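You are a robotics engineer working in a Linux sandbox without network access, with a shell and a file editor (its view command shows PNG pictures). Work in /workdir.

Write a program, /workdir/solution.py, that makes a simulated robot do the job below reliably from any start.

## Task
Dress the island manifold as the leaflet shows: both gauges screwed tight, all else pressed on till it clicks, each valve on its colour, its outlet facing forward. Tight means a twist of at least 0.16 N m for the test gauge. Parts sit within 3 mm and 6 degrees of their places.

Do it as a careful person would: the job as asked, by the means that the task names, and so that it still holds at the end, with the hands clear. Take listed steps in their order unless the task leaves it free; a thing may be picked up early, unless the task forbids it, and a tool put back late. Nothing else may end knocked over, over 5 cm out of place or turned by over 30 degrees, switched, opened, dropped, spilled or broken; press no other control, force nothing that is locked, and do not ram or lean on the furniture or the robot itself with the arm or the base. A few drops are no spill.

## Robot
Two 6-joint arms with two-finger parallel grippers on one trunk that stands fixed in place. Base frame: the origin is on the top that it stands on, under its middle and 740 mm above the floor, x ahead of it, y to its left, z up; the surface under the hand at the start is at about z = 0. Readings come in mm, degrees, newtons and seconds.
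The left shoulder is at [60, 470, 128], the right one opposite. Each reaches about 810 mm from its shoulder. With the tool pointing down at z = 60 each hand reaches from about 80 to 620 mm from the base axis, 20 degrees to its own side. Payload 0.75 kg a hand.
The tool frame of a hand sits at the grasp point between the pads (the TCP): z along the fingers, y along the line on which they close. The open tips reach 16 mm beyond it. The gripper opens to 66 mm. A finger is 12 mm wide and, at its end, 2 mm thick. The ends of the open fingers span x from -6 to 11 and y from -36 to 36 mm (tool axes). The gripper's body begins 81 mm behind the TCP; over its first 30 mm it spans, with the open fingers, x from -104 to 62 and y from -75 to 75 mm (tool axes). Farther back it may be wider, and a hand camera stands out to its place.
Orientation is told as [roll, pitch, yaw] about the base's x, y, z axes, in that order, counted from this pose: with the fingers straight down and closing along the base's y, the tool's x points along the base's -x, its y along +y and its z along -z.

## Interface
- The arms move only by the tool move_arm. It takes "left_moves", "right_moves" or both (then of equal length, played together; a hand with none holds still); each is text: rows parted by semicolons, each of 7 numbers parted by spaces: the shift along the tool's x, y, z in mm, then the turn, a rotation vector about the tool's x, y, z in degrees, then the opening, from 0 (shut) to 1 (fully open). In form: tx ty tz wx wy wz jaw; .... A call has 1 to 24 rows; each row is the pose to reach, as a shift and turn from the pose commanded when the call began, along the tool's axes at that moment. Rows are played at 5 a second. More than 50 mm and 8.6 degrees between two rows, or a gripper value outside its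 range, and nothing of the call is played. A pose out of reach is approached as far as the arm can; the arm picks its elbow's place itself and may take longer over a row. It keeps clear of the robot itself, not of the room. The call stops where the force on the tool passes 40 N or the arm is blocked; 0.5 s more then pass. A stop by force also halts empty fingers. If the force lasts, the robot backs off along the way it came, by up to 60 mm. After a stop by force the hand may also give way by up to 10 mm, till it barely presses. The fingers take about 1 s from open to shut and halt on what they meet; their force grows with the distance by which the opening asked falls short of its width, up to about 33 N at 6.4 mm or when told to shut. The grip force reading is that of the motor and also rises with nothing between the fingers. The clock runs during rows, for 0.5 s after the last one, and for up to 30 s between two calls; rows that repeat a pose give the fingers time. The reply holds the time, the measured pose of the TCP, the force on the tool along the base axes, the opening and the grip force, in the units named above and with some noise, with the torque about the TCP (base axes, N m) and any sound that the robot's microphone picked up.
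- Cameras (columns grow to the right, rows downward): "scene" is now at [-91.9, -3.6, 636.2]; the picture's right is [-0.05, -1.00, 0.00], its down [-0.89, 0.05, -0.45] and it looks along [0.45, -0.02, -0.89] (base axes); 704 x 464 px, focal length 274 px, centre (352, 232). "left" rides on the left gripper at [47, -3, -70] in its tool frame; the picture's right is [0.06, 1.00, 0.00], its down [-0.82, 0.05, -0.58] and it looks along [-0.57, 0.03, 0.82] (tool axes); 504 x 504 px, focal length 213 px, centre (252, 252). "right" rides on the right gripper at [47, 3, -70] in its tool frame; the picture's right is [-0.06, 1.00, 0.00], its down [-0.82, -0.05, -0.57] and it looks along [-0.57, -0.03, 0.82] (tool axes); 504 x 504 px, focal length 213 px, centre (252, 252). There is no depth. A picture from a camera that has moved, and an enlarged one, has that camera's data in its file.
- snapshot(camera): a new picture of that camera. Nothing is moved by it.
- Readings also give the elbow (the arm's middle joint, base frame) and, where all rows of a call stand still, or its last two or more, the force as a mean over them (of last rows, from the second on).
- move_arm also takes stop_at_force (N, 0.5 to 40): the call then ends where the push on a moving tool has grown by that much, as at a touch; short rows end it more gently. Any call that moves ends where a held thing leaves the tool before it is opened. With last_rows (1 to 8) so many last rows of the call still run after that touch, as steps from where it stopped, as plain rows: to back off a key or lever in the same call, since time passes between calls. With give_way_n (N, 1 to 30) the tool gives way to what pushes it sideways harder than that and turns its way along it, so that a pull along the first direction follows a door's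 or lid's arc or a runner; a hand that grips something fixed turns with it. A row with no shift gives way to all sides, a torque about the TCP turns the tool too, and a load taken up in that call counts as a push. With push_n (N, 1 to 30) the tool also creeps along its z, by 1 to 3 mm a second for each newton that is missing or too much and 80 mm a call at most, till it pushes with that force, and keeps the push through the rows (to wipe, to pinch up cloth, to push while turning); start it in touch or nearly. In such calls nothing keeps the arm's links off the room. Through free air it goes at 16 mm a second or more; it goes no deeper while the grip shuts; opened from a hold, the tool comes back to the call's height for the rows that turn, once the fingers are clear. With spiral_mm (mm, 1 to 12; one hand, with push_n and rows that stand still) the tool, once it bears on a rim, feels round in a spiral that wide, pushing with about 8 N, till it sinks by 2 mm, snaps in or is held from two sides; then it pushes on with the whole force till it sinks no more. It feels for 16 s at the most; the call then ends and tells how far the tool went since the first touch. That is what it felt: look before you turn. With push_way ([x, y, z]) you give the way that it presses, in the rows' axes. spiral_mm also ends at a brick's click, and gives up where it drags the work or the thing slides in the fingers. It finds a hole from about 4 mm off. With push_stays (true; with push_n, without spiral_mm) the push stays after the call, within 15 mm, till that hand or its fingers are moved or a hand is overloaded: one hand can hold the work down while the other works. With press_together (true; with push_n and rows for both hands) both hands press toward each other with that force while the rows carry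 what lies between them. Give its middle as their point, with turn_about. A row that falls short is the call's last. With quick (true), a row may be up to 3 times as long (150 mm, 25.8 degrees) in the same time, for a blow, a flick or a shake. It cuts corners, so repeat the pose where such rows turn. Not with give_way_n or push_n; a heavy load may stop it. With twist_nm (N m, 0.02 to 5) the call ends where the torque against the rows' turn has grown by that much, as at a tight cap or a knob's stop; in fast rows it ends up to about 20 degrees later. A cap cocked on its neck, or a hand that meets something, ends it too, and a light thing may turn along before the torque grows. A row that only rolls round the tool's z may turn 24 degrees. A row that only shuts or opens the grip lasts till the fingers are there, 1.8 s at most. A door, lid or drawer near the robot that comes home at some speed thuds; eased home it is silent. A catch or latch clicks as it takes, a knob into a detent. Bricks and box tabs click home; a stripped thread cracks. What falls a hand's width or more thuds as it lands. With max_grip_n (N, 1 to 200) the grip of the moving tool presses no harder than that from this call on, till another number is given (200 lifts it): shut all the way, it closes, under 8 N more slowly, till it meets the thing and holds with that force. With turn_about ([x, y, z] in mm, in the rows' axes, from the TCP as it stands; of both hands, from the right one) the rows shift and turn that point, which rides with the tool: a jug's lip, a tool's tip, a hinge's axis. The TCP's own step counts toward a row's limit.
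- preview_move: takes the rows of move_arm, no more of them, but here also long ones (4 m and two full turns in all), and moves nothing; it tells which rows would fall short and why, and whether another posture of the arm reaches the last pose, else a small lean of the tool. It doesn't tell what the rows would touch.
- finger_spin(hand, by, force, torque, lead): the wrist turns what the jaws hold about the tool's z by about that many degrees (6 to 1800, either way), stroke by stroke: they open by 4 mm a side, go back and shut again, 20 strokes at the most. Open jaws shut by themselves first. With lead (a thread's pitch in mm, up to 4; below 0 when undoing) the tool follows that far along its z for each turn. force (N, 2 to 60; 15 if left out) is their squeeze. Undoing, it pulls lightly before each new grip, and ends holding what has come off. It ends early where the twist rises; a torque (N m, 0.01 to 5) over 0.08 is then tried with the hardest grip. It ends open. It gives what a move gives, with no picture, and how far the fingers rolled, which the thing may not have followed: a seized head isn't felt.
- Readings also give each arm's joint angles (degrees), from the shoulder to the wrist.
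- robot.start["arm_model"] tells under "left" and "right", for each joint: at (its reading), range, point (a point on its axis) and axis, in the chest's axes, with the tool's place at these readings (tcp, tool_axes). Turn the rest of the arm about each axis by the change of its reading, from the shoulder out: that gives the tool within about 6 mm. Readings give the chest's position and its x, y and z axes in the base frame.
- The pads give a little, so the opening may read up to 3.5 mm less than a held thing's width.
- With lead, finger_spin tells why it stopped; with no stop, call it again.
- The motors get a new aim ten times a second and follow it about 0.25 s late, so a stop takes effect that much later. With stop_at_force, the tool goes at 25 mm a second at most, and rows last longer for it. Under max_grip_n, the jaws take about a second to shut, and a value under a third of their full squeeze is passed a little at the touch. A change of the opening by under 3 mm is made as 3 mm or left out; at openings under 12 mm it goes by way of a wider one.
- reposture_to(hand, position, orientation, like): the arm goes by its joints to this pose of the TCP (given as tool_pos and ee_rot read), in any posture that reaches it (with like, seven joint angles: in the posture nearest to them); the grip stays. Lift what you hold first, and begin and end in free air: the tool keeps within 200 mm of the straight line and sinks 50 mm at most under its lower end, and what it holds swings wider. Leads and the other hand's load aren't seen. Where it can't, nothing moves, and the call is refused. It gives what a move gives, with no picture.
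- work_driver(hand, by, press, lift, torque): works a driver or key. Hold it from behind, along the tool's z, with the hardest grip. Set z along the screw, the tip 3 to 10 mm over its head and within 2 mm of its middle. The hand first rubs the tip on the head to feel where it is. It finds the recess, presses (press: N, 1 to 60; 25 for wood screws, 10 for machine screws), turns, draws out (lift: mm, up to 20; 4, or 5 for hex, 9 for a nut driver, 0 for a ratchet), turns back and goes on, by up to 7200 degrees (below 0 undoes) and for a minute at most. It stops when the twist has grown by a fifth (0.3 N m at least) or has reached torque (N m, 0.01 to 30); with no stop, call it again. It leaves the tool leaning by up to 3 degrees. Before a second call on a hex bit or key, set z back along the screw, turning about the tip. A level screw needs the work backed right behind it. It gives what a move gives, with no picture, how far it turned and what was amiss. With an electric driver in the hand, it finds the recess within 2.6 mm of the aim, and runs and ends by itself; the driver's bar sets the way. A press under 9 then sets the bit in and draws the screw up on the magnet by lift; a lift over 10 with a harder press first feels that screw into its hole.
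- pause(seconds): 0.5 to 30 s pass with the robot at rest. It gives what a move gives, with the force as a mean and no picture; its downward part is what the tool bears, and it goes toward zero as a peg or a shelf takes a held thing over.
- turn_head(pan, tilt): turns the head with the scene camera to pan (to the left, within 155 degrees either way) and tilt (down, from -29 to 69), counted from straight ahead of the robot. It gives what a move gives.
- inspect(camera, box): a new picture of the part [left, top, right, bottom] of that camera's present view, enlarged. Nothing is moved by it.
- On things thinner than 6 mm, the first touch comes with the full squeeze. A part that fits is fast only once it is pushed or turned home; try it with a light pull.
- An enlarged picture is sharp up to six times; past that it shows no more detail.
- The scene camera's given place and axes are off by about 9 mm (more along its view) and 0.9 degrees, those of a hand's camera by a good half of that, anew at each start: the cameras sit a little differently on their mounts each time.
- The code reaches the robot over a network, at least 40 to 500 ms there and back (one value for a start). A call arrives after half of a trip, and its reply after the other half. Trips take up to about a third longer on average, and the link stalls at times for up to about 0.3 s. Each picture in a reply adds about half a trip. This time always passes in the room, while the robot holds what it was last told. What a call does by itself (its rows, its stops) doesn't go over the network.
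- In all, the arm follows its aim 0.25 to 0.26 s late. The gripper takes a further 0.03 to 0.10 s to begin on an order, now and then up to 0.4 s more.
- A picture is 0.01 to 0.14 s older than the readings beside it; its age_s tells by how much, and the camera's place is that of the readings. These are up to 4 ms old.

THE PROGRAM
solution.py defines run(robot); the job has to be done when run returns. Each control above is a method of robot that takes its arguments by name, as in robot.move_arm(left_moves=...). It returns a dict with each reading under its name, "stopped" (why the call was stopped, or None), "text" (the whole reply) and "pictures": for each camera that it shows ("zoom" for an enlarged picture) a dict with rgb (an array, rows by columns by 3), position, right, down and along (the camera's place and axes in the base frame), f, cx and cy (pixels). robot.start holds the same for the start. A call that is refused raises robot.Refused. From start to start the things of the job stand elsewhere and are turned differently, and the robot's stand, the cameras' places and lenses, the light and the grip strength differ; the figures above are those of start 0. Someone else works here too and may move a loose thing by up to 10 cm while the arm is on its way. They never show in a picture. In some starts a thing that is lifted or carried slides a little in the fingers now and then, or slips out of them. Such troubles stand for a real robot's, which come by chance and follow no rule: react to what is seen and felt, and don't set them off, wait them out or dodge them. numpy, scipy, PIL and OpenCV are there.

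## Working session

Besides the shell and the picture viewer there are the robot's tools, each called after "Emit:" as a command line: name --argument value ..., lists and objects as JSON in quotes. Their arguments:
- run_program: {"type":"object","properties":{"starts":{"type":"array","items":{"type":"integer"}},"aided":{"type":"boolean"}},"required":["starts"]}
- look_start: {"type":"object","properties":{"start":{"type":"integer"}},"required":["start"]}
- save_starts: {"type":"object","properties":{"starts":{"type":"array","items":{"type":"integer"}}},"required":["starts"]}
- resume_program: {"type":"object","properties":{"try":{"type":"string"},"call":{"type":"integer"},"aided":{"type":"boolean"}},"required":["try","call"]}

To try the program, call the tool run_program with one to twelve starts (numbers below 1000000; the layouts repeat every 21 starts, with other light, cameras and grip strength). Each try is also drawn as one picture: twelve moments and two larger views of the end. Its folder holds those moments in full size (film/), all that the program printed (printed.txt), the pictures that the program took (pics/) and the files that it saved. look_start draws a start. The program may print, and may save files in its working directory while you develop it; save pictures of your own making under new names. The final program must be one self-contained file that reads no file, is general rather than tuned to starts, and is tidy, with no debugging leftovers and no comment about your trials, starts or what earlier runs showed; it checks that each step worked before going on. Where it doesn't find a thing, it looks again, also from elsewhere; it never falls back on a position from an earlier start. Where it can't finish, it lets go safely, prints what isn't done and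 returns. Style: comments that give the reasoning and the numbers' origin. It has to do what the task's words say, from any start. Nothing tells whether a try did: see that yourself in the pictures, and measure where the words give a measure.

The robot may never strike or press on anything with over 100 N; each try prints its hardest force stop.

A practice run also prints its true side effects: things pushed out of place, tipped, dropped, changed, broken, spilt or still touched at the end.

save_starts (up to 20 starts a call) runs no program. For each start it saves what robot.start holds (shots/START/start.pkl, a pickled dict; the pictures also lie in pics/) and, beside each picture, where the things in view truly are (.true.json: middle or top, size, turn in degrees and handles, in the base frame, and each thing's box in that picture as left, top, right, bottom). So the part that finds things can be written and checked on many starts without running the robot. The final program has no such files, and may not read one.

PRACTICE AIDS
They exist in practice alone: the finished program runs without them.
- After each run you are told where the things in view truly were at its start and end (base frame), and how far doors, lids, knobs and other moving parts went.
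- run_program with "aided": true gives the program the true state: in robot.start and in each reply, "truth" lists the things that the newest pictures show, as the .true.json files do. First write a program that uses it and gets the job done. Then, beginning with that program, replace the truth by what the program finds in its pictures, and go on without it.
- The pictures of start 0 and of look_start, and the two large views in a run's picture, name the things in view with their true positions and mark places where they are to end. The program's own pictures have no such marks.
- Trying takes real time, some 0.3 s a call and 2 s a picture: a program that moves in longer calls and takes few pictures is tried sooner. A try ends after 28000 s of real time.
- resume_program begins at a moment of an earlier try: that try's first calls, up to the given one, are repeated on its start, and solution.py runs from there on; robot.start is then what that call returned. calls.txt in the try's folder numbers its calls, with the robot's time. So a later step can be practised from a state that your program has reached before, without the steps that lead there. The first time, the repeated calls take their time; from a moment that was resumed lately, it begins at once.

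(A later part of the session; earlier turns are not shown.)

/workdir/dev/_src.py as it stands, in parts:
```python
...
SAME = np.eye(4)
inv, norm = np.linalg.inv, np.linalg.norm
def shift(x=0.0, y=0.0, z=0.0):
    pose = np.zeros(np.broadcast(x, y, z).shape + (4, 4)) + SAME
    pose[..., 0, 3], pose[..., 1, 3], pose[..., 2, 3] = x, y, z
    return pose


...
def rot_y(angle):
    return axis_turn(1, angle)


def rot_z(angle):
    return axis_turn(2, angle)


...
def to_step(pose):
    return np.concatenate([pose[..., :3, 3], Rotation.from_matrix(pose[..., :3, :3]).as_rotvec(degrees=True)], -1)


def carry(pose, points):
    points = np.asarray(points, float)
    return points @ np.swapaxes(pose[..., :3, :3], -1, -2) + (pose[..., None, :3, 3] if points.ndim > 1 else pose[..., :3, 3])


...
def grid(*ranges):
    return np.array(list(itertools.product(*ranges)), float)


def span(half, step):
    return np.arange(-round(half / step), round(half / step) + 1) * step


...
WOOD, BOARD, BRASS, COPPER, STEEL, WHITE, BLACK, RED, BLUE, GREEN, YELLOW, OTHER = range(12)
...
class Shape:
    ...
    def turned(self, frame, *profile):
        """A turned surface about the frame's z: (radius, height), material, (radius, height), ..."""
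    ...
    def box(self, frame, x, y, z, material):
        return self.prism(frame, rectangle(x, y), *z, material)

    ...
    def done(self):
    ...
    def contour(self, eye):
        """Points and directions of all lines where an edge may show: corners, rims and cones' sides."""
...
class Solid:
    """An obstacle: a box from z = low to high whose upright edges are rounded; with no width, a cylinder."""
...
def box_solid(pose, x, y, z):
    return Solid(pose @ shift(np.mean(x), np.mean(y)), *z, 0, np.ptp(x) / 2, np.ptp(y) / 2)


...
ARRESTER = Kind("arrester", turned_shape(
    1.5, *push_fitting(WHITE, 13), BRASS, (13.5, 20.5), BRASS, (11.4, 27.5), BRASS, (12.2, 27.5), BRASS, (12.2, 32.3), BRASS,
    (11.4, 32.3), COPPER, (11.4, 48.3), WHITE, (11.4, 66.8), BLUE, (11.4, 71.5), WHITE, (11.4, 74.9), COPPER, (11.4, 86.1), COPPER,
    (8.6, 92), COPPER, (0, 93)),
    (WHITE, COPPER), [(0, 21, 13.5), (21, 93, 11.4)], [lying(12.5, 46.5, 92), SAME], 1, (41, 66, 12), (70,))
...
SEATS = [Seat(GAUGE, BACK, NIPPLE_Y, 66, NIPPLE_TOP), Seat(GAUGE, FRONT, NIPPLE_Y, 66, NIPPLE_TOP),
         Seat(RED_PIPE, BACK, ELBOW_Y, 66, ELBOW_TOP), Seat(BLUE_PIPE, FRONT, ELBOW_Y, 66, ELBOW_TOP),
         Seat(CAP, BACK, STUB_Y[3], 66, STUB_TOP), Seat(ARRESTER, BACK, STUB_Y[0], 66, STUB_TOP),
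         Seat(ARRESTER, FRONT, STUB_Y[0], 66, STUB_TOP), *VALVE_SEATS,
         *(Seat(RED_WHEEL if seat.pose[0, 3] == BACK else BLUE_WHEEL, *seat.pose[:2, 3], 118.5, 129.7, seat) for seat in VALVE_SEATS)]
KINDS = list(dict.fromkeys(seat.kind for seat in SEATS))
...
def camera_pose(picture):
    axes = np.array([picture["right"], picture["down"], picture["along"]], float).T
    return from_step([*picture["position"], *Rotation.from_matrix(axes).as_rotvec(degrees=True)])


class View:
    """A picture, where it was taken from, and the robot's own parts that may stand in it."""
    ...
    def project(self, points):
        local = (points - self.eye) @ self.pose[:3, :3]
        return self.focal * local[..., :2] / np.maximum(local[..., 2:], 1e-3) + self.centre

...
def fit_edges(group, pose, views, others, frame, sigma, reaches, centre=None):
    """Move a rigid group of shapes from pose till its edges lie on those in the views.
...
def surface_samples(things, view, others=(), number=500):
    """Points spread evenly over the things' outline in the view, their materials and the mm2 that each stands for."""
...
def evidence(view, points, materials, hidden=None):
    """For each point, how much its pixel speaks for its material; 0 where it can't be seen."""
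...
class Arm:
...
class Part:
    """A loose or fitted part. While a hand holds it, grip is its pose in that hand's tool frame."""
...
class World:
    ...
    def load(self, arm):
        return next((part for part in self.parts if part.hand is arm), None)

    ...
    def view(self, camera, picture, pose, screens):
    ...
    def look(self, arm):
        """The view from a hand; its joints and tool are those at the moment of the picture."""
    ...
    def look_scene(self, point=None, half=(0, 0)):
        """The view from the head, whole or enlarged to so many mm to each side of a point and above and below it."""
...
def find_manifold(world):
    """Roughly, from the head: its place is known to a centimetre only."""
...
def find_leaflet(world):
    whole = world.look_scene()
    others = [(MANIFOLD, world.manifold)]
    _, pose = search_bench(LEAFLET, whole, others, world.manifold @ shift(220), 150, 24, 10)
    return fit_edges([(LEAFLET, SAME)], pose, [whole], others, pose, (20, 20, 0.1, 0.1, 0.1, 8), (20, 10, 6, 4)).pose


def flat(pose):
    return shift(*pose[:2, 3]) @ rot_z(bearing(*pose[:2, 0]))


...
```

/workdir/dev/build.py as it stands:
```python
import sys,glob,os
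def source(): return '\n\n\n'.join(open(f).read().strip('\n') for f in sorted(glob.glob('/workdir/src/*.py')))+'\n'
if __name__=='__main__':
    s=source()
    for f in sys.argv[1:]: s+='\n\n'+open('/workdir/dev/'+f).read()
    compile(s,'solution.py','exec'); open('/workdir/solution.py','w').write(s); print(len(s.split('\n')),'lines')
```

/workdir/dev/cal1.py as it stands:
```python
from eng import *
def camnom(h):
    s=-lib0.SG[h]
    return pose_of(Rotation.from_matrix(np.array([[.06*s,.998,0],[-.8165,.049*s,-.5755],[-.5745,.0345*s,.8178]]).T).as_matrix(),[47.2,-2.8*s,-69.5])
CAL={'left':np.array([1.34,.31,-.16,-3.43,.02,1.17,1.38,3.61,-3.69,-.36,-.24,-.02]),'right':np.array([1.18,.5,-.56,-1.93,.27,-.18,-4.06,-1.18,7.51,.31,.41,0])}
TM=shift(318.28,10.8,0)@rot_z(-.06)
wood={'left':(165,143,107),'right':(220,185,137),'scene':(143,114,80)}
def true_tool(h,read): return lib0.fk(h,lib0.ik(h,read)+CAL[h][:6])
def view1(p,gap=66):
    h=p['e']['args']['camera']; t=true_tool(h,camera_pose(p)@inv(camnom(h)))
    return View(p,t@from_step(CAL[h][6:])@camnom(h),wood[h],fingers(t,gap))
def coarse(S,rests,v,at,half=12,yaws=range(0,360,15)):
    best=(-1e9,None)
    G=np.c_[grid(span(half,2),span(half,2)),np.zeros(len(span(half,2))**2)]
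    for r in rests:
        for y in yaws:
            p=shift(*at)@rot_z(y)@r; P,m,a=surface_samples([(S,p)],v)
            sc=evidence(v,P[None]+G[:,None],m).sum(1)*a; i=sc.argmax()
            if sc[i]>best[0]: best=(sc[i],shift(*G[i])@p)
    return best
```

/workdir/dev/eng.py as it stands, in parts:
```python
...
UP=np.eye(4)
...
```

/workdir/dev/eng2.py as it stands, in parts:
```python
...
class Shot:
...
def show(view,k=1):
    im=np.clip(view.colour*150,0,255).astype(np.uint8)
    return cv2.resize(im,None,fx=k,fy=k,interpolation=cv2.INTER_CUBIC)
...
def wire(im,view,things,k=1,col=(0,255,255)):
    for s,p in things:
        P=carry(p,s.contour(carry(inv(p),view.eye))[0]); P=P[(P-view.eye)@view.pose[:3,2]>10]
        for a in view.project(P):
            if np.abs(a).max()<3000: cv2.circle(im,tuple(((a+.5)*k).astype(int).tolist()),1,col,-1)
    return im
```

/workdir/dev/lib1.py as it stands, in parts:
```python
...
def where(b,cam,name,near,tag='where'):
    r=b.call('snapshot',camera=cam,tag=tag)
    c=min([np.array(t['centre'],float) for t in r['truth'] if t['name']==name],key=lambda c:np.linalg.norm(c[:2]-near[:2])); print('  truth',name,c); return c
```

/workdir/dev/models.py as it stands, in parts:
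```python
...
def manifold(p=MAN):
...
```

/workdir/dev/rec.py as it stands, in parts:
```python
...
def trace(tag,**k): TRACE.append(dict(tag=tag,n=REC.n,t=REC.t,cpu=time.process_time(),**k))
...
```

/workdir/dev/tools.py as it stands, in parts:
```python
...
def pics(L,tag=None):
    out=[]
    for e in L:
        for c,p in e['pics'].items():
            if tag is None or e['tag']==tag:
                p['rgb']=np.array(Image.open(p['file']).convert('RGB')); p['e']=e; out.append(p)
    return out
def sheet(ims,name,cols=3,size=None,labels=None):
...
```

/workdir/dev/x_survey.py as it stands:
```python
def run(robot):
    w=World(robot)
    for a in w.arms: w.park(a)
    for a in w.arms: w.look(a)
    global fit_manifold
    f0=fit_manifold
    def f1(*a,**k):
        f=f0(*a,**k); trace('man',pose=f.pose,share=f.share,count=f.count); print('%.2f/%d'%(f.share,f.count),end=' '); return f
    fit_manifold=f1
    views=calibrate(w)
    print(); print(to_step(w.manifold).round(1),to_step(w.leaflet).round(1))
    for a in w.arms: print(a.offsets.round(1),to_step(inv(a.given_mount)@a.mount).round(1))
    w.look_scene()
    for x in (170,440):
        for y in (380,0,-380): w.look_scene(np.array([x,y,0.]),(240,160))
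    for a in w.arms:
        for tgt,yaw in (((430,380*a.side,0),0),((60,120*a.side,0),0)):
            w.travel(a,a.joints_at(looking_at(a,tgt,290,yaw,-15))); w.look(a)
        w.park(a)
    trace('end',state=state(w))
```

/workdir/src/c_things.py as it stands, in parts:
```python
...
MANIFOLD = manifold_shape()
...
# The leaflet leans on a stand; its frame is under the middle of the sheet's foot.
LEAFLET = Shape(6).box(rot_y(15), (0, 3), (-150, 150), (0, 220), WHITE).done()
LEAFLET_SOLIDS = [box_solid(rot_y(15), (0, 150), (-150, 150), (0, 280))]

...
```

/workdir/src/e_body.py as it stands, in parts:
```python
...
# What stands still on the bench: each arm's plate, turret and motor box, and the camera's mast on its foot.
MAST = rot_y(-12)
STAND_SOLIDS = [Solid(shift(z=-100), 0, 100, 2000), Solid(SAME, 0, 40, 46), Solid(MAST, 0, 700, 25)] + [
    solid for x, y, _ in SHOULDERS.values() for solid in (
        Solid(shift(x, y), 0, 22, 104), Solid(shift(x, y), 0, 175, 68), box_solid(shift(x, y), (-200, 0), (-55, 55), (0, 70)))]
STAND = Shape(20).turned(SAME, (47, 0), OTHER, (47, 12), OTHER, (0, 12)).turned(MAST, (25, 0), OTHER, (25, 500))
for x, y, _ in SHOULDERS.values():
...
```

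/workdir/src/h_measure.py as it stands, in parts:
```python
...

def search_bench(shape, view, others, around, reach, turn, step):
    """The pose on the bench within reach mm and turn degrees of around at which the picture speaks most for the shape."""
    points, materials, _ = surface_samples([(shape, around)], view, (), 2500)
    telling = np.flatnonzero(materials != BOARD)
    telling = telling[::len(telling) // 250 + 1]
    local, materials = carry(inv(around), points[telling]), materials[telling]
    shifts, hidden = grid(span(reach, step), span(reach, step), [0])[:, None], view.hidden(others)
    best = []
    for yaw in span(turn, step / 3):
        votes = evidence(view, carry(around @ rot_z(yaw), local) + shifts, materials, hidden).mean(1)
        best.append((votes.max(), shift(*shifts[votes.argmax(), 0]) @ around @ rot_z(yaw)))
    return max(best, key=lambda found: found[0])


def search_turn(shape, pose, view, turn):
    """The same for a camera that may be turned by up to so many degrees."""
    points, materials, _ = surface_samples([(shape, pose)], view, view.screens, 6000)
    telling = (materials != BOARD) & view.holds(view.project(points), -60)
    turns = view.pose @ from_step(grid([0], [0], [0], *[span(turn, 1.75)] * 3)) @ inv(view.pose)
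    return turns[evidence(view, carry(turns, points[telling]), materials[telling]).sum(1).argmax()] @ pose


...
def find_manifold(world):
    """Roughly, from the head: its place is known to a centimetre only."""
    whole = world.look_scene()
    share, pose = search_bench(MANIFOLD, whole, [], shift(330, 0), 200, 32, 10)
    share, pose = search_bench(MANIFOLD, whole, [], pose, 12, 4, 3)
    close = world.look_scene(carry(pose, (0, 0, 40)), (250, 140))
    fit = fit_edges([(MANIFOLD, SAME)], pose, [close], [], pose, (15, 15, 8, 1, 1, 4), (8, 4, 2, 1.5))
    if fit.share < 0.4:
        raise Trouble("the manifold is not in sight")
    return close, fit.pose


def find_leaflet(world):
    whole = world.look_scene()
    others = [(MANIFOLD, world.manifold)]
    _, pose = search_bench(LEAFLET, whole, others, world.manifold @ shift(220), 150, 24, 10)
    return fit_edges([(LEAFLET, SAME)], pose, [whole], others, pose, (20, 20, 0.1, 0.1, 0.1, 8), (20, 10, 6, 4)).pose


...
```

View /workdir/pics/a.png

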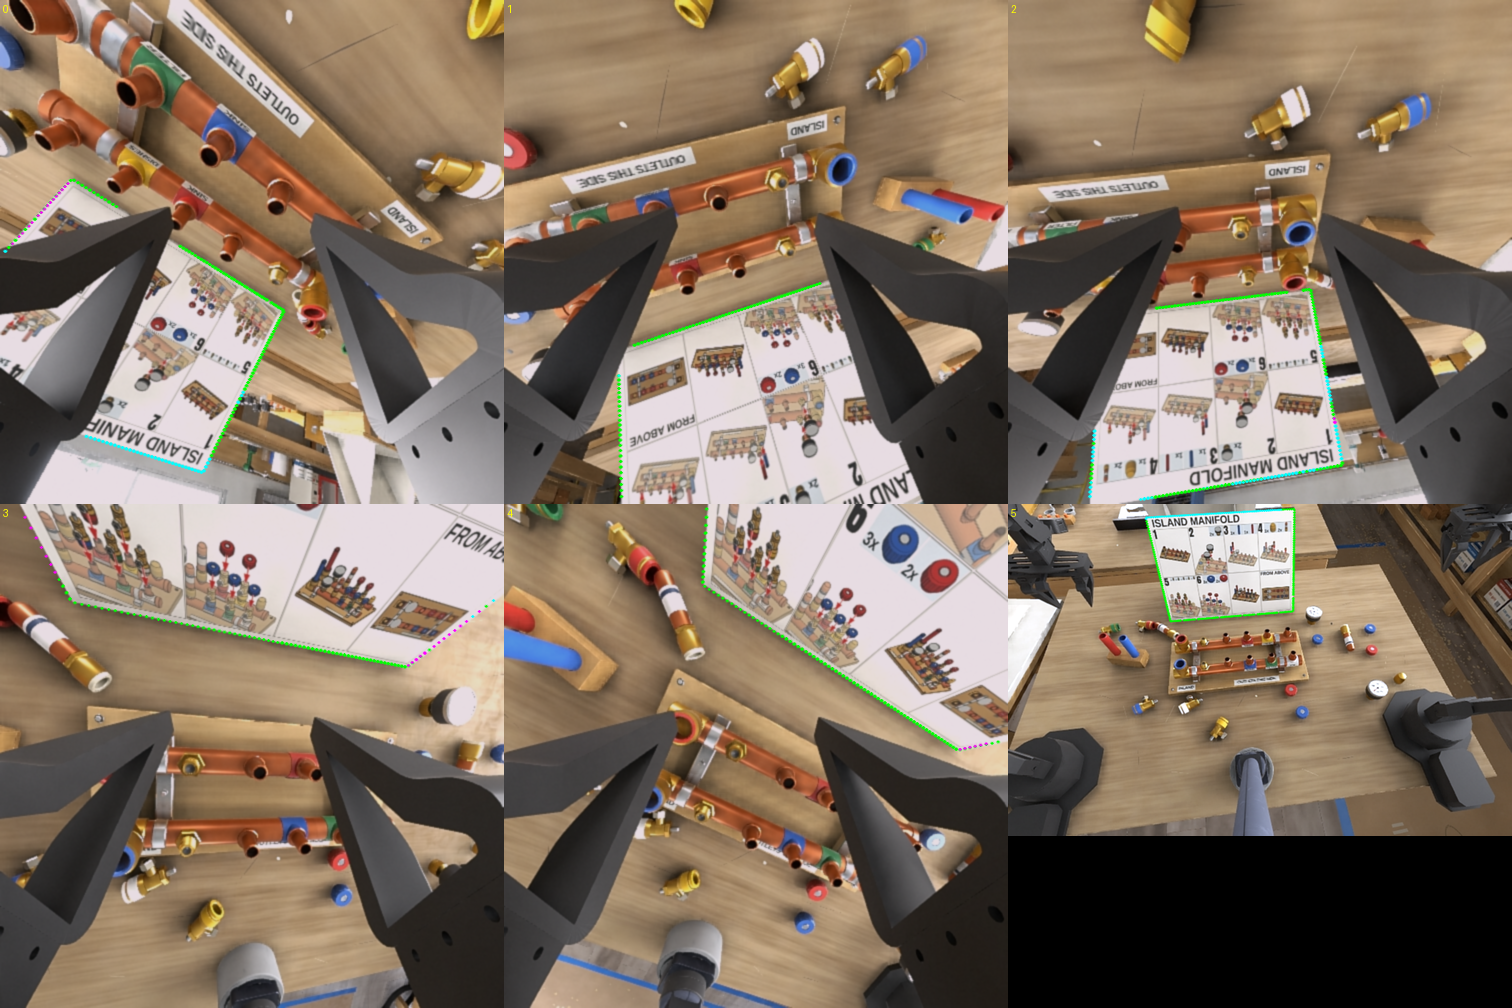

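```bash
cd /workdir; export OMP_NUM_THREADS=1 OPENBLAS_NUM_THREADS=1; python3 - <<'E'
s=open('/workdir/src/c_things.py').read()
s=s.replace('''LEAFLET = Shape(6).box(rot_y(15), (0, 3), (-150, 150), (0, 220), WHITE).done()
LEAFLET_SOLIDS = [box_solid(rot_y(15), (0, 150), (-150, 150), (0, 280))]''','''LEAFLET = Shape(6).box(shift(z=3) @ rot_y(30), (0, 2), (-210, 210), (0, 302), WHITE).done()
LEAFLET_SOLIDS = [box_solid(shift(z=3) @ rot_y(30), (-3, 110), (-213, 213), (-3, 305))]''')
open('/workdir/src/c_things.py','w').write(s)
E
cd dev; python3 - <<'E'
from eng2 import *
ims=[]
for k in range(20):
    w=World(Shot(k)); t=time.time()
    c,seen=find_manifold(w); w.manifold=flat(seen); w.scene_fix=w.manifold@inv(seen); w.leaflet=find_leaflet(w); v=w.overview
    f=fit_edges([(LEAFLET,SAME)],w.leaflet,[v],[(MANIFOLD,w.manifold)],w.leaflet,(5,5,.1,.1,.1,2),(4,))
    print(k,to_step(w.manifold)[[0,1,5]],to_step(inv(w.manifold)@w.leaflet)[[0,1,5]],'%.2f'%f.share)
    if k in(3,7,10,16): ims.append(wire(show(v),v,[(LEAFLET,w.leaflet)]+v.screens))
sheet(ims,'a',2)
E
```

```text
0 [316.86   7.46  -0.52] [253.37  65.55 -23.46] 0.21
1 [336.22  12.88   0.56] [290.03   4.46   7.52] 0.26
2 [308.11   5.06  -0.33] [413.29  67.39  -1.4 ] 0.46
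3 [313.66  -3.28  -0.78] [283.26  33.08 -23.99] 0.15
4 [327.33  15.46  -0.09] [238.33  51.65 -14.46] 0.15
5 [319.71   9.29  -0.14] [211.78  82.54 -15.54] 0.28
6 [333.34  10.43  -0.03] [393.23  70.88 -15.37] 0.19
7 [299.89  -2.85  -0.36] [364.37 149.54 -23.38] 0.17
8 [318.98  18.79  -0.6 ] [217.36  35.61 -16.67] 0.13
9 [319.45   0.02  -0.37] [246.03  56.73 -15.89] 0.17
10 [252.55 -34.63   0.48] [292.16  88.09 -23.75] 0.10
11 [322.66  55.81   0.12] [283.18   9.47   7.49] 0.29
12 [322.32  11.46   0.77] [237.43  16.72 -15.82] 0.19
13 [305.61   4.01   0.64] [332.5   95.99 -14.99] 0.14
14 [314.04  56.75  -0.08] [354.43  74.83 -19.28] 0.10
15 [328.91   3.86  -0.14] [365.94  87.7  -24.16] 0.11
16 [322.32 -30.98   0.29] [270.86  42.93  13.88] 0.27
17 [323.17   8.61   0.71] [373.68  43.24  -2.53] 0.51
18 [320.62   6.65   0.37] [357.9  108.01 -23.65] 0.18
19 [274.95  67.42   0.22] [223.72  40.13 -16.33] 0.12
```

View /workdir/pics/a.png

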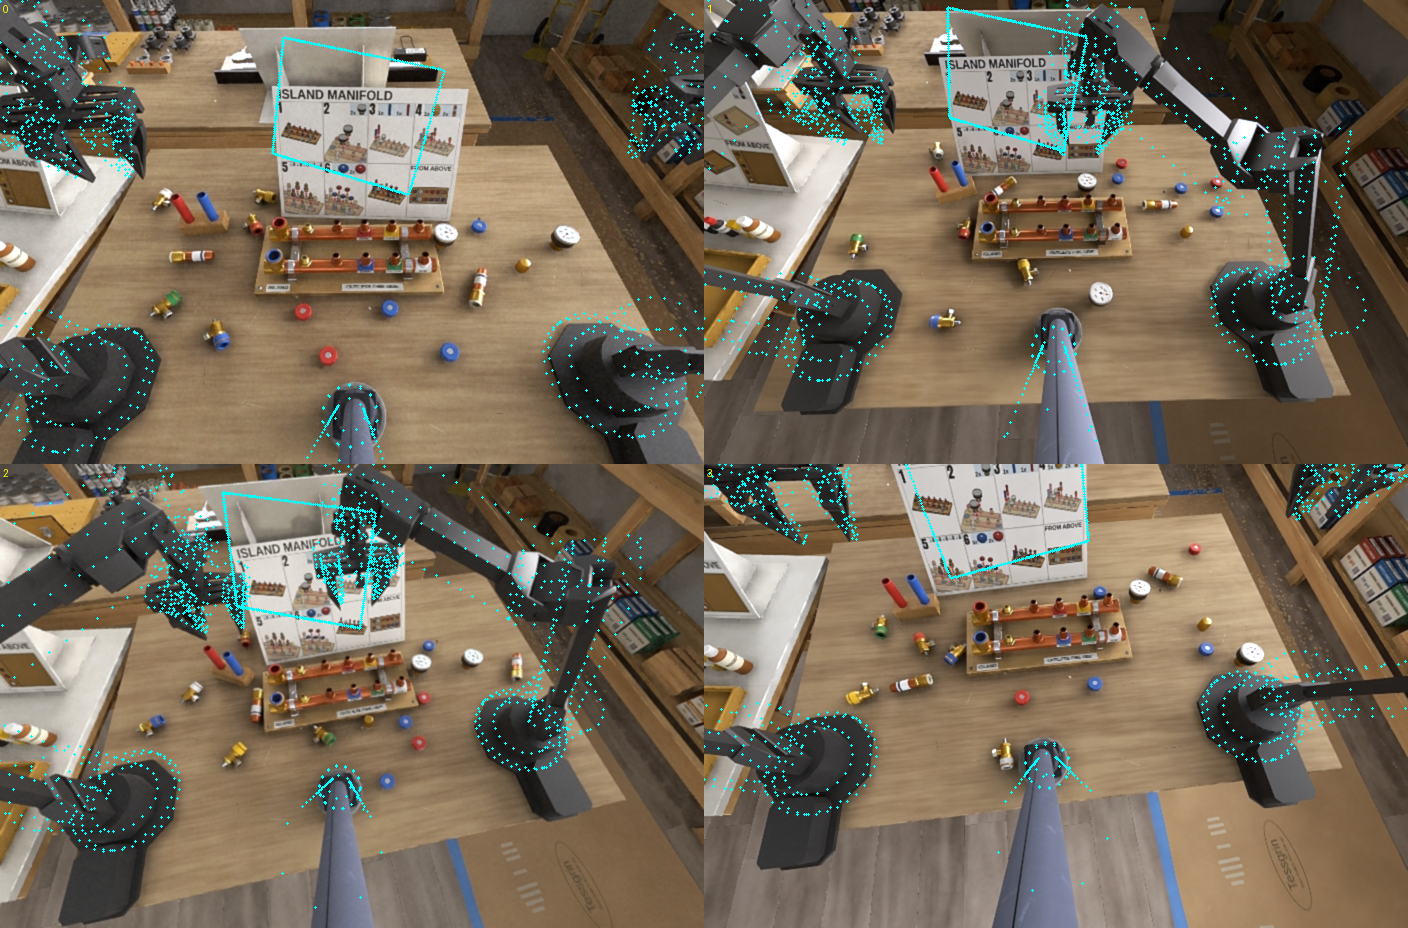

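```bash
cd /workdir; export OMP_NUM_THREADS=1 OPENBLAS_NUM_THREADS=1; python3 - <<'E'
s=open('/workdir/src/h_measure.py').read()
a=s.index('def search_bench'); b=s.index('def search_turn')
s=s[:a]+'''def search_bench(view, others, points, materials, signs, around, reach, turn, step):
    """The pose within reach mm and turn degrees of around at which the points have their materials (sign -1: have not)."""
    shifts, hidden = grid(span(reach, step), span(reach, step), [0])[:, None], view.hidden(others)
    best = []
    for yaw in span(turn, step / 3):
        votes = np.sum(signs * evidence(view, carry(around @ rot_z(yaw), points) + shifts, materials, hidden), 1)
        best.append((votes.max(), shift(*shifts[votes.argmax(), 0]) @ around @ rot_z(yaw)))
    return max(best, key=lambda found: found[0])[1]


'''+s[b:]
s=s.replace('''    share, pose = search_bench(MANIFOLD, whole, [], shift(330, 0), 200, 32, 10)
    share, pose = search_bench(MANIFOLD, whole, [], pose, 12, 4, 3)
''','''    pose = shift(330)                                       # the middle of where both arms reach
    for reach, turn, step in ((200, 30, 10), (12, 4, 3)):
        points, materials, _ = surface_samples([(MANIFOLD, pose)], whole, (), 2500)
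        telling = materials != BOARD
        pose = search_bench(whole, [], carry(inv(pose), points[telling]), materials[telling], 1, pose, reach, turn, step)
''')
s=s.replace('''    _, pose = search_bench(LEAFLET, whole, others, world.manifold @ shift(220), 150, 24, 10)
''','''    # White things stand behind it too, so its outline counts: white just inside of its sides and foot, none outside.
    rim = np.r_[grid((-235, -220, -200, -185, 185, 200, 220, 235), range(15, 240, 25)), grid(range(-180, 181, 20), (-25, -10, 10, 25))]
    inside = (np.abs(rim[:, 0]) < 210) & (rim[:, 1] > 0)
    points = carry(LEAFLET_SHEET, np.c_[0 * rim[:, 0], rim])
    pose = search_bench(whole, others, points, WHITE, np.where(inside, 1, -1), world.manifold @ shift(220), 150, 24, 10)
''')
open('/workdir/src/h_measure.py','w').write(s)
s=open('/workdir/src/c_things.py').read()
s=s.replace('''LEAFLET = Shape(6).box(shift(z=3) @ rot_y(30),''','''LEAFLET_SHEET = shift(z=3) @ rot_y(30)
LEAFLET = Shape(6).box(LEAFLET_SHEET,''').replace('box_solid(shift(z=3) @ rot_y(30),','box_solid(LEAFLET_SHEET,')
open('/workdir/src/c_things.py','w').write(s)
E
cd dev; python3 - <<'E'
from eng2 import *
ims=[]
for k in range(20):
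    w=World(Shot(k)); t=time.time()
    c,seen=find_manifold(w); w.manifold=flat(seen); w.scene_fix=w.manifold@inv(seen); w.leaflet=find_leaflet(w); v=w.overview
    f=fit_edges([(LEAFLET,SAME)],w.leaflet,[v],[(MANIFOLD,w.manifold)],w.leaflet,(5,5,.1,.1,.1,2),(4,))
    print(k,to_step(w.manifold)[[0,1,5]],to_step(inv(w.manifold)@w.leaflet)[[0,1,5]],'%.2f'%f.share,'%.1f'%(time.time()-t))
E
python3 - <<'E'
from cal1 import *
import pickle
V=[view1(p) for p in pics(load(5)) if p['f']<250]
sc=pickle.load(open('../shots/1/start.pkl','rb'))['pictures']['scene']
v=View(sc,camera_pose(sc),wood['scene']); f=fit_edges([(manifold(),UP)],TM,[v],[],TM,(15,15,15,1,1,1),(8,4,2)); v.pose=TM@inv(f.pose)@v.pose
S=Shape(8).turned(UP,(40,0),OTHER,(40,60),OTHER,(0,60)).turned(shift(z=60)@rot_y(-15),(15,0),OTHER,(15,100),OTHER,(15,300),OTHER,(15,500)).done()
ims=[]
for u in (V[3],V[17],V[18],V[19],V[12],v):
    im=np.clip(u.colour*200,0,255).astype(np.uint8); P=S.contour(u.eye)[0]; P=P[(P-u.eye)@u.pose[:3,2]>10]
    for a in u.project(P): cv2.circle(im,tuple((a+.5).astype(int).tolist()),1,(0,255,255),-1)
    ims.append(im[:,100:604] if im.shape[1]>600 else im)
sheet(ims,'a',3)
E
```

```text
0 [316.97   7.42  -0.53] [182.49   2.07   0.  ] 0.73 2.0
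1 [336.22  12.88   0.56] [187.47   3.35  -0.89] 0.71 2.2
2 [308.11   5.06  -0.33] [185.09  11.96  -0.83] 0.75 2.1
3 [313.66  -3.28  -0.78] [117.61 -40.74  -2.75] 0.73 2.5
4 [327.33  15.47  -0.1 ] [188.99  24.97  -0.58] 0.71 3.1
5 [319.71   9.29  -0.14] [154.33  33.47   1.57] 0.97 3.1
6 [333.34  10.43  -0.03] [179.31 -24.01  -0.95] 0.64 3.2
7 [299.89  -2.85  -0.36] [189.44  53.11   0.68] 0.73 3.2
8 [318.98  18.79  -0.6 ] [181.73   0.94  -0.15] 0.69 3.4
9 [319.45   0.02  -0.37] [181.73  -0.35  -0.09] 0.97 3.3
10 [252.57 -34.56   0.55] [126.39 -19.17   1.94] 0.73 3.0
11 [322.64  55.81   0.12] [181.5   -0.19   0.11] 0.69 3.1
12 [322.36  11.45   0.77] [178.62 -33.95   1.7 ] 0.80 2.6
13 [305.89   4.     0.57] [184.2   15.65   0.97] 0.71 2.7
14 [313.98  56.73  -0.11] [171.74  -6.02  -2.28] 0.78 2.4
15 [328.82   3.86  -0.1 ] [122.85  29.27   1.79] 0.79 2.7
16 [322.32 -30.98   0.29] [171.12  76.69   2.85] 1.00 2.7
17 [323.15   8.61   0.72] [170.2   -4.03  -1.95] 0.74 2.6
18 [320.62   6.65   0.37] [175.71   4.93   0.25] 0.74 3.1
19 [274.94  67.42   0.22] [182.06   9.42  -0.22] 0.79 3.2
```

View /workdir/pics/a.png

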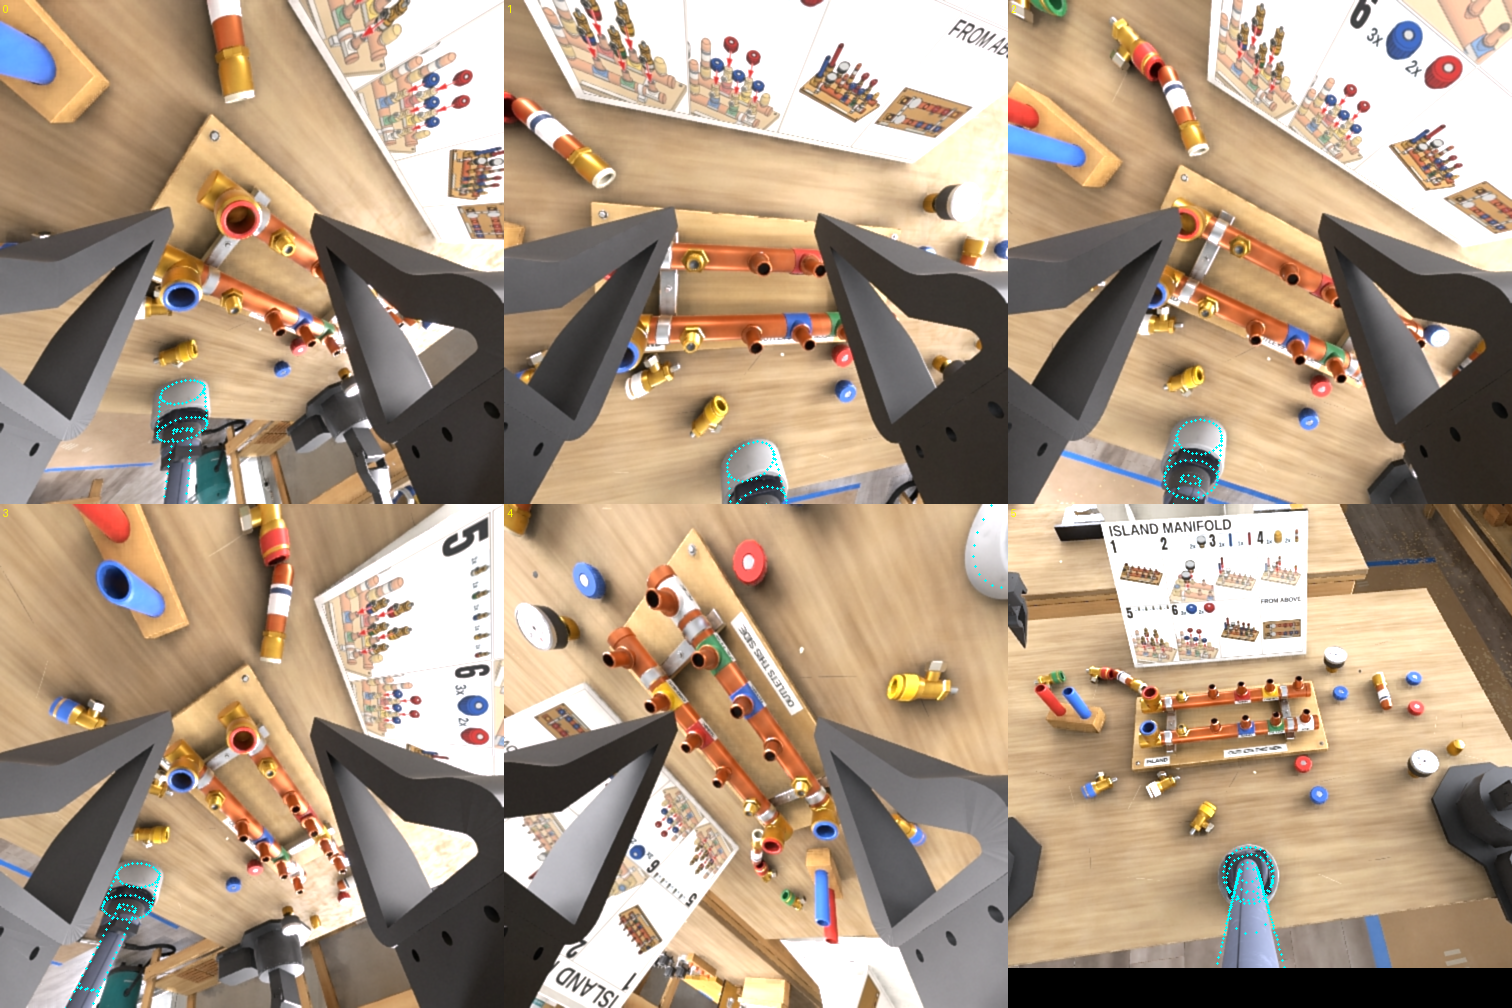

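```bash
cd /workdir; python3 - <<'E'
s=open('/workdir/src/e_body.py').read()
s=s.replace('MAST = rot_y(-12)','MAST = shift(z=60) @ rot_y(-15)')
s=s.replace('Solid(SAME, 0, 40, 46), Solid(MAST, 0, 700, 25)]','Solid(SAME, 0, 65, 47), Solid(SAME, 65, 140, 38), Solid(MAST, 0, 600, 20)]')
s=s.replace('''turned(SAME, (47, 0), OTHER, (47, 12), OTHER, (0, 12)).turned(MAST, (25, 0), OTHER, (25, 500))''','''turned(SAME, (48, 0), OTHER, (48, 65), OTHER, (38, 65), OTHER, (38, 140)).turned(MAST, (18, 0), OTHER, (18, 480))''')
open('/workdir/src/e_body.py','w').write(s)
E
cd dev; python3 build.py x_survey.py rec.py
```

```text
1270 lines
```

Emit:
run_program --starts '[2,3,10]' --aided true

```text
start 2: the program ran to its end; ended at 103 s after 58 calls; force stops 0; side effects: none; picture: runs/019_start2/film.png
truly, at the start (base frame, mm): red banded valve middle [225.0, 304.0, 12.0], turned -106.0 degrees; red handwheel middle [65.0, -178.0, 10.0], turned 159.0 degrees; yellow banded valve middle [163.0, -41.0, 12.0], turned 48.0 degrees; red handwheel middle [558.0, -250.0, 10.0], turned -82.0 degrees; blue banded valve middle [395.0, 526.0, 12.0], turned 75.0 degrees; blue handwheel middle [138.0, -124.0, 10.0], turned 149.0 degrees; green banded valve middle [130.0, 219.0, 12.0], turned 92.0 degrees; blue handwheel middle [201.0, -269.0, 10.0], turned 14.0 degrees; white banded valve middle [198.0, 51.0, 12.0], turned -56.0 degrees; blue handwheel middle [305.0, -392.0, 10.0], turned -56.0 degrees; test gauge middle [335.0, -257.0, 25.0], turned 137.0 degrees; water hammer arrester middle [296.0, 230.0, 13.0], turned 176.0 degrees; red supply pipe middle [392.0, 341.0, 61.0], turned -89.0 degrees; test gauge middle [441.0, -451.0, 25.0], turned 130.0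 degrees; water hammer arrester middle [216.0, -395.0, 13.0], turned 96.0 degrees; blue supply pipe middle [393.0, 285.0, 61.0], turned -89.0 degrees
truly, at the end (base frame, mm): red banded valve middle [225.0, 304.0, 12.0], turned -106.0 degrees; red handwheel middle [65.0, -178.0, 10.0], turned 159.0 degrees; yellow banded valve middle [163.0, -41.0, 12.0], turned 48.0 degrees; red handwheel middle [558.0, -250.0, 10.0], turned -82.0 degrees; blue banded valve middle [395.0, 526.0, 12.0], turned 75.0 degrees; blue handwheel middle [138.0, -124.0, 10.0], turned 149.0 degrees; green banded valve middle [130.0, 219.0, 12.0], turned 92.0 degrees; blue handwheel middle [201.0, -269.0, 10.0], turned 14.0 degrees; white banded valve middle [198.0, 51.0, 12.0], turned -56.0 degrees; blue handwheel middle [305.0, -392.0, 10.0], turned -56.0 degrees; test gauge middle [335.0, -257.0, 25.0], turned 137.0 degrees; water hammer arrester middle [296.0, 230.0, 13.0], turned 176.0 degrees; red supply pipe middle [392.0, 341.0, 61.0], turned -89.0 degrees; test gauge middle [441.0, -451.0, 25.0], turned 130.0 degrees; water hammer arrester middle [216.0, -395.0, 13.0], turned 96.0 degrees; blue supply pipe middle [393.0, 285.0, 61.0], turned -89.0 degrees
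0.74/799 0.70/622 0.75/560 0.80/545 0.68/752 0.51/196 0.69/431 0.67/844 0.60/310 0.62/388 0.72/935 0.82/1173 0.70/700 0.70/531 
[3.22e+02 1.06e+01 0.00e+00 0.00e+00 0.00e+00 3.00e-01] [ 5.075e+02  2.290e+01  0.000e+00  0.000e+00 -1.000e-01 -2.000e-01]
[ 0.3  0.1 -0.  -0.2 -0.1  2.4] [-2.3 -0.8 -7.4  0.1  0.2  0.2]
[-0.4  0.1  0.1  1.4 -0.9  1.1] [-4.7 -2.5  0.3  0.4 -0.1  0. ]
calls 58 pics 31 sim 103 cpu 23 real 109

start 3: the program ran to its end; ended at 108 s after 57 calls; force stops 0; side effects: none; picture: runs/019_start3/film.png
truly, at the start (base frame, mm): red banded valve middle [418.0, 249.0, 12.0], turned 94.0 degrees; red handwheel middle [190.0, 103.0, 10.0], turned 92.0 degrees; yellow banded valve middle [507.0, 236.0, 12.0], turned 133.0 degrees; red handwheel middle [103.0, 49.0, 10.0], turned -103.0 degrees; blue banded valve middle [146.0, 273.0, 12.0], turned 97.0 degrees; blue handwheel middle [196.0, -73.0, 10.0], turned -144.0 degrees; green banded valve middle [203.0, 388.0, 12.0], turned -160.0 degrees; blue handwheel middle [108.0, -180.0, 10.0], turned 34.0 degrees; white banded valve middle [496.0, 491.0, 12.0], turned -133.0 degrees; blue handwheel middle [404.0, -305.0, 10.0], turned -39.0 degrees; test gauge middle [353.0, -479.0, 25.0], turned -99.0 degrees; water hammer arrester middle [327.0, 366.0, 13.0], turned -85.0 degrees; red supply pipe middle [415.0, 389.0, 61.0], turned -84.0 degrees; test gauge middle [362.0, -209.0, 25.0], turned 29.0 degrees; water hammer arrester middle [244.0, -267.0, 13.0], turned -24.0 degrees; blue supply pipe middle [420.0, 333.0, 61.0], turned -84.0 degrees
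truly, at the end (base frame, mm): red banded valve middle [418.0, 249.0, 12.0], turned 94.0 degrees; red handwheel middle [190.0, 103.0, 10.0], turned 92.0 degrees; yellow banded valve middle [507.0, 236.0, 12.0], turned 133.0 degrees; red handwheel middle [103.0, 49.0, 10.0], turned -103.0 degrees; blue banded valve middle [146.0, 273.0, 12.0], turned 97.0 degrees; blue handwheel middle [196.0, -73.0, 10.0], turned -144.0 degrees; green banded valve middle [203.0, 388.0, 12.0], turned -160.0 degrees; blue handwheel middle [108.0, -180.0, 10.0], turned 34.0 degrees; white banded valve middle [496.0, 491.0, 12.0], turned -133.0 degrees; blue handwheel middle [404.0, -305.0, 10.0], turned -39.0 degrees; test gauge middle [353.0, -479.0, 25.0], turned -99.0 degrees; water hammer arrester middle [327.0, 366.0, 13.0], turned -85.0 degrees; red supply pipe middle [415.0, 389.0, 61.0], turned -84.0 degrees; test gauge middle [362.0, -209.0, 25.0], turned 29.0 degrees; water hammer arrester middle [244.0, -267.0, 13.0], turned -24.0 degrees; blue supply pipe middle [420.0, 333.0, 61.0], turned -84.0 degrees
0.73/920 0.77/683 0.71/654 0.72/569 0.68/826 0.50/242 0.72/351 0.75/483 0.58/331 0.59/328 0.72/871 0.84/1176 0.72/781 0.79/774 
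[322.1   8.5   0.    0.    0.   -0.6] [ 4.395e+02 -3.350e+01  0.000e+00 -0.000e+00 -1.000e-01 -3.400e+00]
[-0.1  0.1  0.2 -0.5 -1.6 -4.1] [-7.3 -0.2 -1.4 -0.1  0.2  0.1]
[-2.  -0.1 -0.3  3.3  1.8  0.1] [-2.7  1.1 10.6 -0.2  0.2  0.1]
calls 57 pics 31 sim 108 cpu 24 real 115

start 10: the program ran to its end; ended at 117 s after 58 calls; force stops 0; side effects: none; picture: runs/019_start10/film.png
truly, at the start (base frame, mm): red banded valve middle [500.0, 213.0, 12.0], turned 66.0 degrees; red handwheel middle [82.0, -211.0, 10.0], turned -90.0 degrees; yellow banded valve middle [129.0, 234.0, 12.0], turned -164.0 degrees; red handwheel middle [199.0, -261.0, 10.0], turned -28.0 degrees; blue banded valve middle [247.0, 446.0, 12.0], turned 176.0 degrees; blue handwheel middle [9.0, -112.0, 10.0], turned 106.0 degrees; green banded valve middle [144.0, 23.0, 12.0], turned 106.0 degrees; blue handwheel middle [366.0, -330.0, 10.0], turned 154.0 degrees; white banded valve middle [324.0, 350.0, 12.0], turned -158.0 degrees; blue handwheel middle [142.0, -193.0, 10.0], turned 152.0 degrees; test gauge middle [284.0, -421.0, 25.0], turned 0.0 degrees; water hammer arrester middle [258.0, 180.0, 13.0], turned 173.0 degrees; red supply pipe middle [385.0, 266.0, 61.0], turned -121.0 degrees; test gauge middle [292.0, -275.0, 25.0], turned -149.0 degrees; water hammer arrester middle [249.0, -554.0, 13.0], turned -29.0 degrees; blue supply pipe middle [357.0, 217.0, 61.0], turned -121.0 degrees
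truly, at the end (base frame, mm): red banded valve middle [500.0, 213.0, 12.0], turned 66.0 degrees; red handwheel middle [82.0, -211.0, 10.0], turned -90.0 degrees; yellow banded valve middle [129.0, 234.0, 12.0], turned -164.0 degrees; red handwheel middle [199.0, -261.0, 10.0], turned -28.0 degrees; blue banded valve middle [247.0, 446.0, 12.0], turned 176.0 degrees; blue handwheel middle [9.0, -112.0, 10.0], turned 106.0 degrees; green banded valve middle [144.0, 23.0, 12.0], turned 106.0 degrees; blue handwheel middle [366.0, -330.0, 10.0], turned 154.0 degrees; white banded valve middle [324.0, 350.0, 12.0], turned -158.0 degrees; blue handwheel middle [142.0, -193.0, 10.0], turned 152.0 degrees; test gauge middle [284.0, -421.0, 25.0], turned 0.0 degrees; water hammer arrester middle [258.0, 180.0, 13.0], turned 173.0 degrees; red supply pipe middle [385.0, 266.0, 61.0], turned -121.0 degrees; test gauge middle [292.0, -275.0, 25.0], turned -149.0 degrees; water hammer arrester middle [249.0, -554.0, 13.0], turned -29.0 degrees; blue supply pipe middle [357.0, 217.0, 61.0], turned -121.0 degrees
0.83/961 0.75/845 0.72/642 0.67/754 0.57/260 0.73/776 0.62/275 0.69/500 0.67/368 0.75/884 0.82/736 0.80/750 0.78/709 0.77/898 
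[270.7 -39.7   0.    0.    0.    0. ] [ 3.983e+02 -5.860e+01  0.000e+00 -1.000e-01 -1.000e-01  2.100e+00]
[-0.4 -0.2  0.5  0.9 -1.1 -1.1] [ 3.5 -2.6 -0.7 -0.  -0.1 -0.2]
[ 0.1  0.1 -0.2  0.1 -0.4 -0.1] [ 1.4  3.1 -3.1 -0.  -0.1 -0.1]
calls 58 pics 31 sim 117 cpu 20 real 118
```

```bash
cd /workdir/dev; export OMP_NUM_THREADS=1 OPENBLAS_NUM_THREADS=1; cat >> eng2.py <<'E'
KN={k.name:k for k in KINDS}
def kind_of(n):
    n=n.replace(' banded','').replace('test ','').replace('water hammer ','').replace(' supply','').replace('brass stop end','cap')
    return KN.get(n)
class Run:
    def __init__(s,d):
        s.d=d=d if '/' in d else glob.glob(f'/workdir/runs/{d}')[0]
        s.L=load(d); s.T=pickle.load(open(d+'/trace.pkl','rb')); s.start=pickle.load(open(d+'/start.pkl','rb'))
        s.views=[t for t in s.T if t['tag']=='view']; s.byn={t['n']:t for t in s.views}
    def world(s,st):
        w=World.__new__(World); w.robot=None; w.arms=[]
        for n,d in st['arms'].items():
            a=Arm.__new__(Arm); a.__dict__.update(d); w.arms.append(a)
        w.__dict__.update(st['world']); w.parts=[]
        for d in st['parts']:
            p=Part(KN[d['kind']],d['pose']); p.grip=d['grip']; p.seat=None if d['seat'] is None else SEATS[d['seat']]
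            p.hand=next((a for a in w.arms if a.name==d['hand']),None); w.parts.append(p)
        return w
    def pic(s,n):
        p=dict(list(s.L[n-1]['pics'].values())[0]); p['rgb']=np.array(Image.open(p['file']).convert('RGB')); return p
    def view(s,n,cal=None):
        t=s.byn[n]; w=s.world(t['state']); p=s.pic(n); cam=t['camera']
        if cal is not None:
            for a,b in zip(w.arms,cal.arms): a.offsets,a.mount=b.offsets,b.mount
            w.scene_fix,w.manifold,w.leaflet=cal.scene_fix,cal.manifold,cal.leaflet
        class R:
            def snapshot(self,camera): return {'pictures':{camera:p}}
        w.robot=R()
        v=w.look_scene() if cam=='scene' else w.look(w.arms[cam=='right']); v.w=w; v.n=n; v.cam=cam; v.rgb=p['rgb']; return v
    def truth(s):
        th={}
        for e in [s.start]+s.L:
            for t in e.get('truth') or []: th[(t['name'],tuple(t['centre']))]=t
        return list(th.values())
def truth_poses(t):
    k=kind_of(t['name']); x,y,z=t['centre']
    if 'valve' in k.name: return [shift(x,y)@rot_z(t['yaw'])@r@shift(-7.4,0,1) for r in k.rests[:2]]
    if k is ARRESTER: return [shift(x,y)@rot_z(t['yaw'])@k.rests[0]]
    return [shift(x,y)@k.rests[0]]
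E
python3 - <<'E'
from eng2 import *
r=Run('019_start3'); W=r.world(r.T[-1]['state'])
T=r.truth(); print([(t['name'],t['centre'],t['yaw']) for t in T if not kind_of(t['name']) or 'stop' in t['name']])
ims=[]
for t in r.views[-10:]:
    v=r.view(t['n'],W); im=show(v); print(v.size,v.focal)
    wire(im,v,[(kind_of(t['name']).shape,truth_poses(t)[0]) for t in T if kind_of(t['name'])]); ims.append(im)
sheet([ims[i] for i in (0,3,4,5,6,8)],'a',3,600)
E
```

```text
[]
[704 464] 969.6
[704 464] 969.6
[704 464] 975.8
[704 464] 1196.9
[704 464] 1196.9
[704 464] 1206.3
[504 504] 212.9
[504 504] 212.9
[504 504] 212.9
[504 504] 212.9
```

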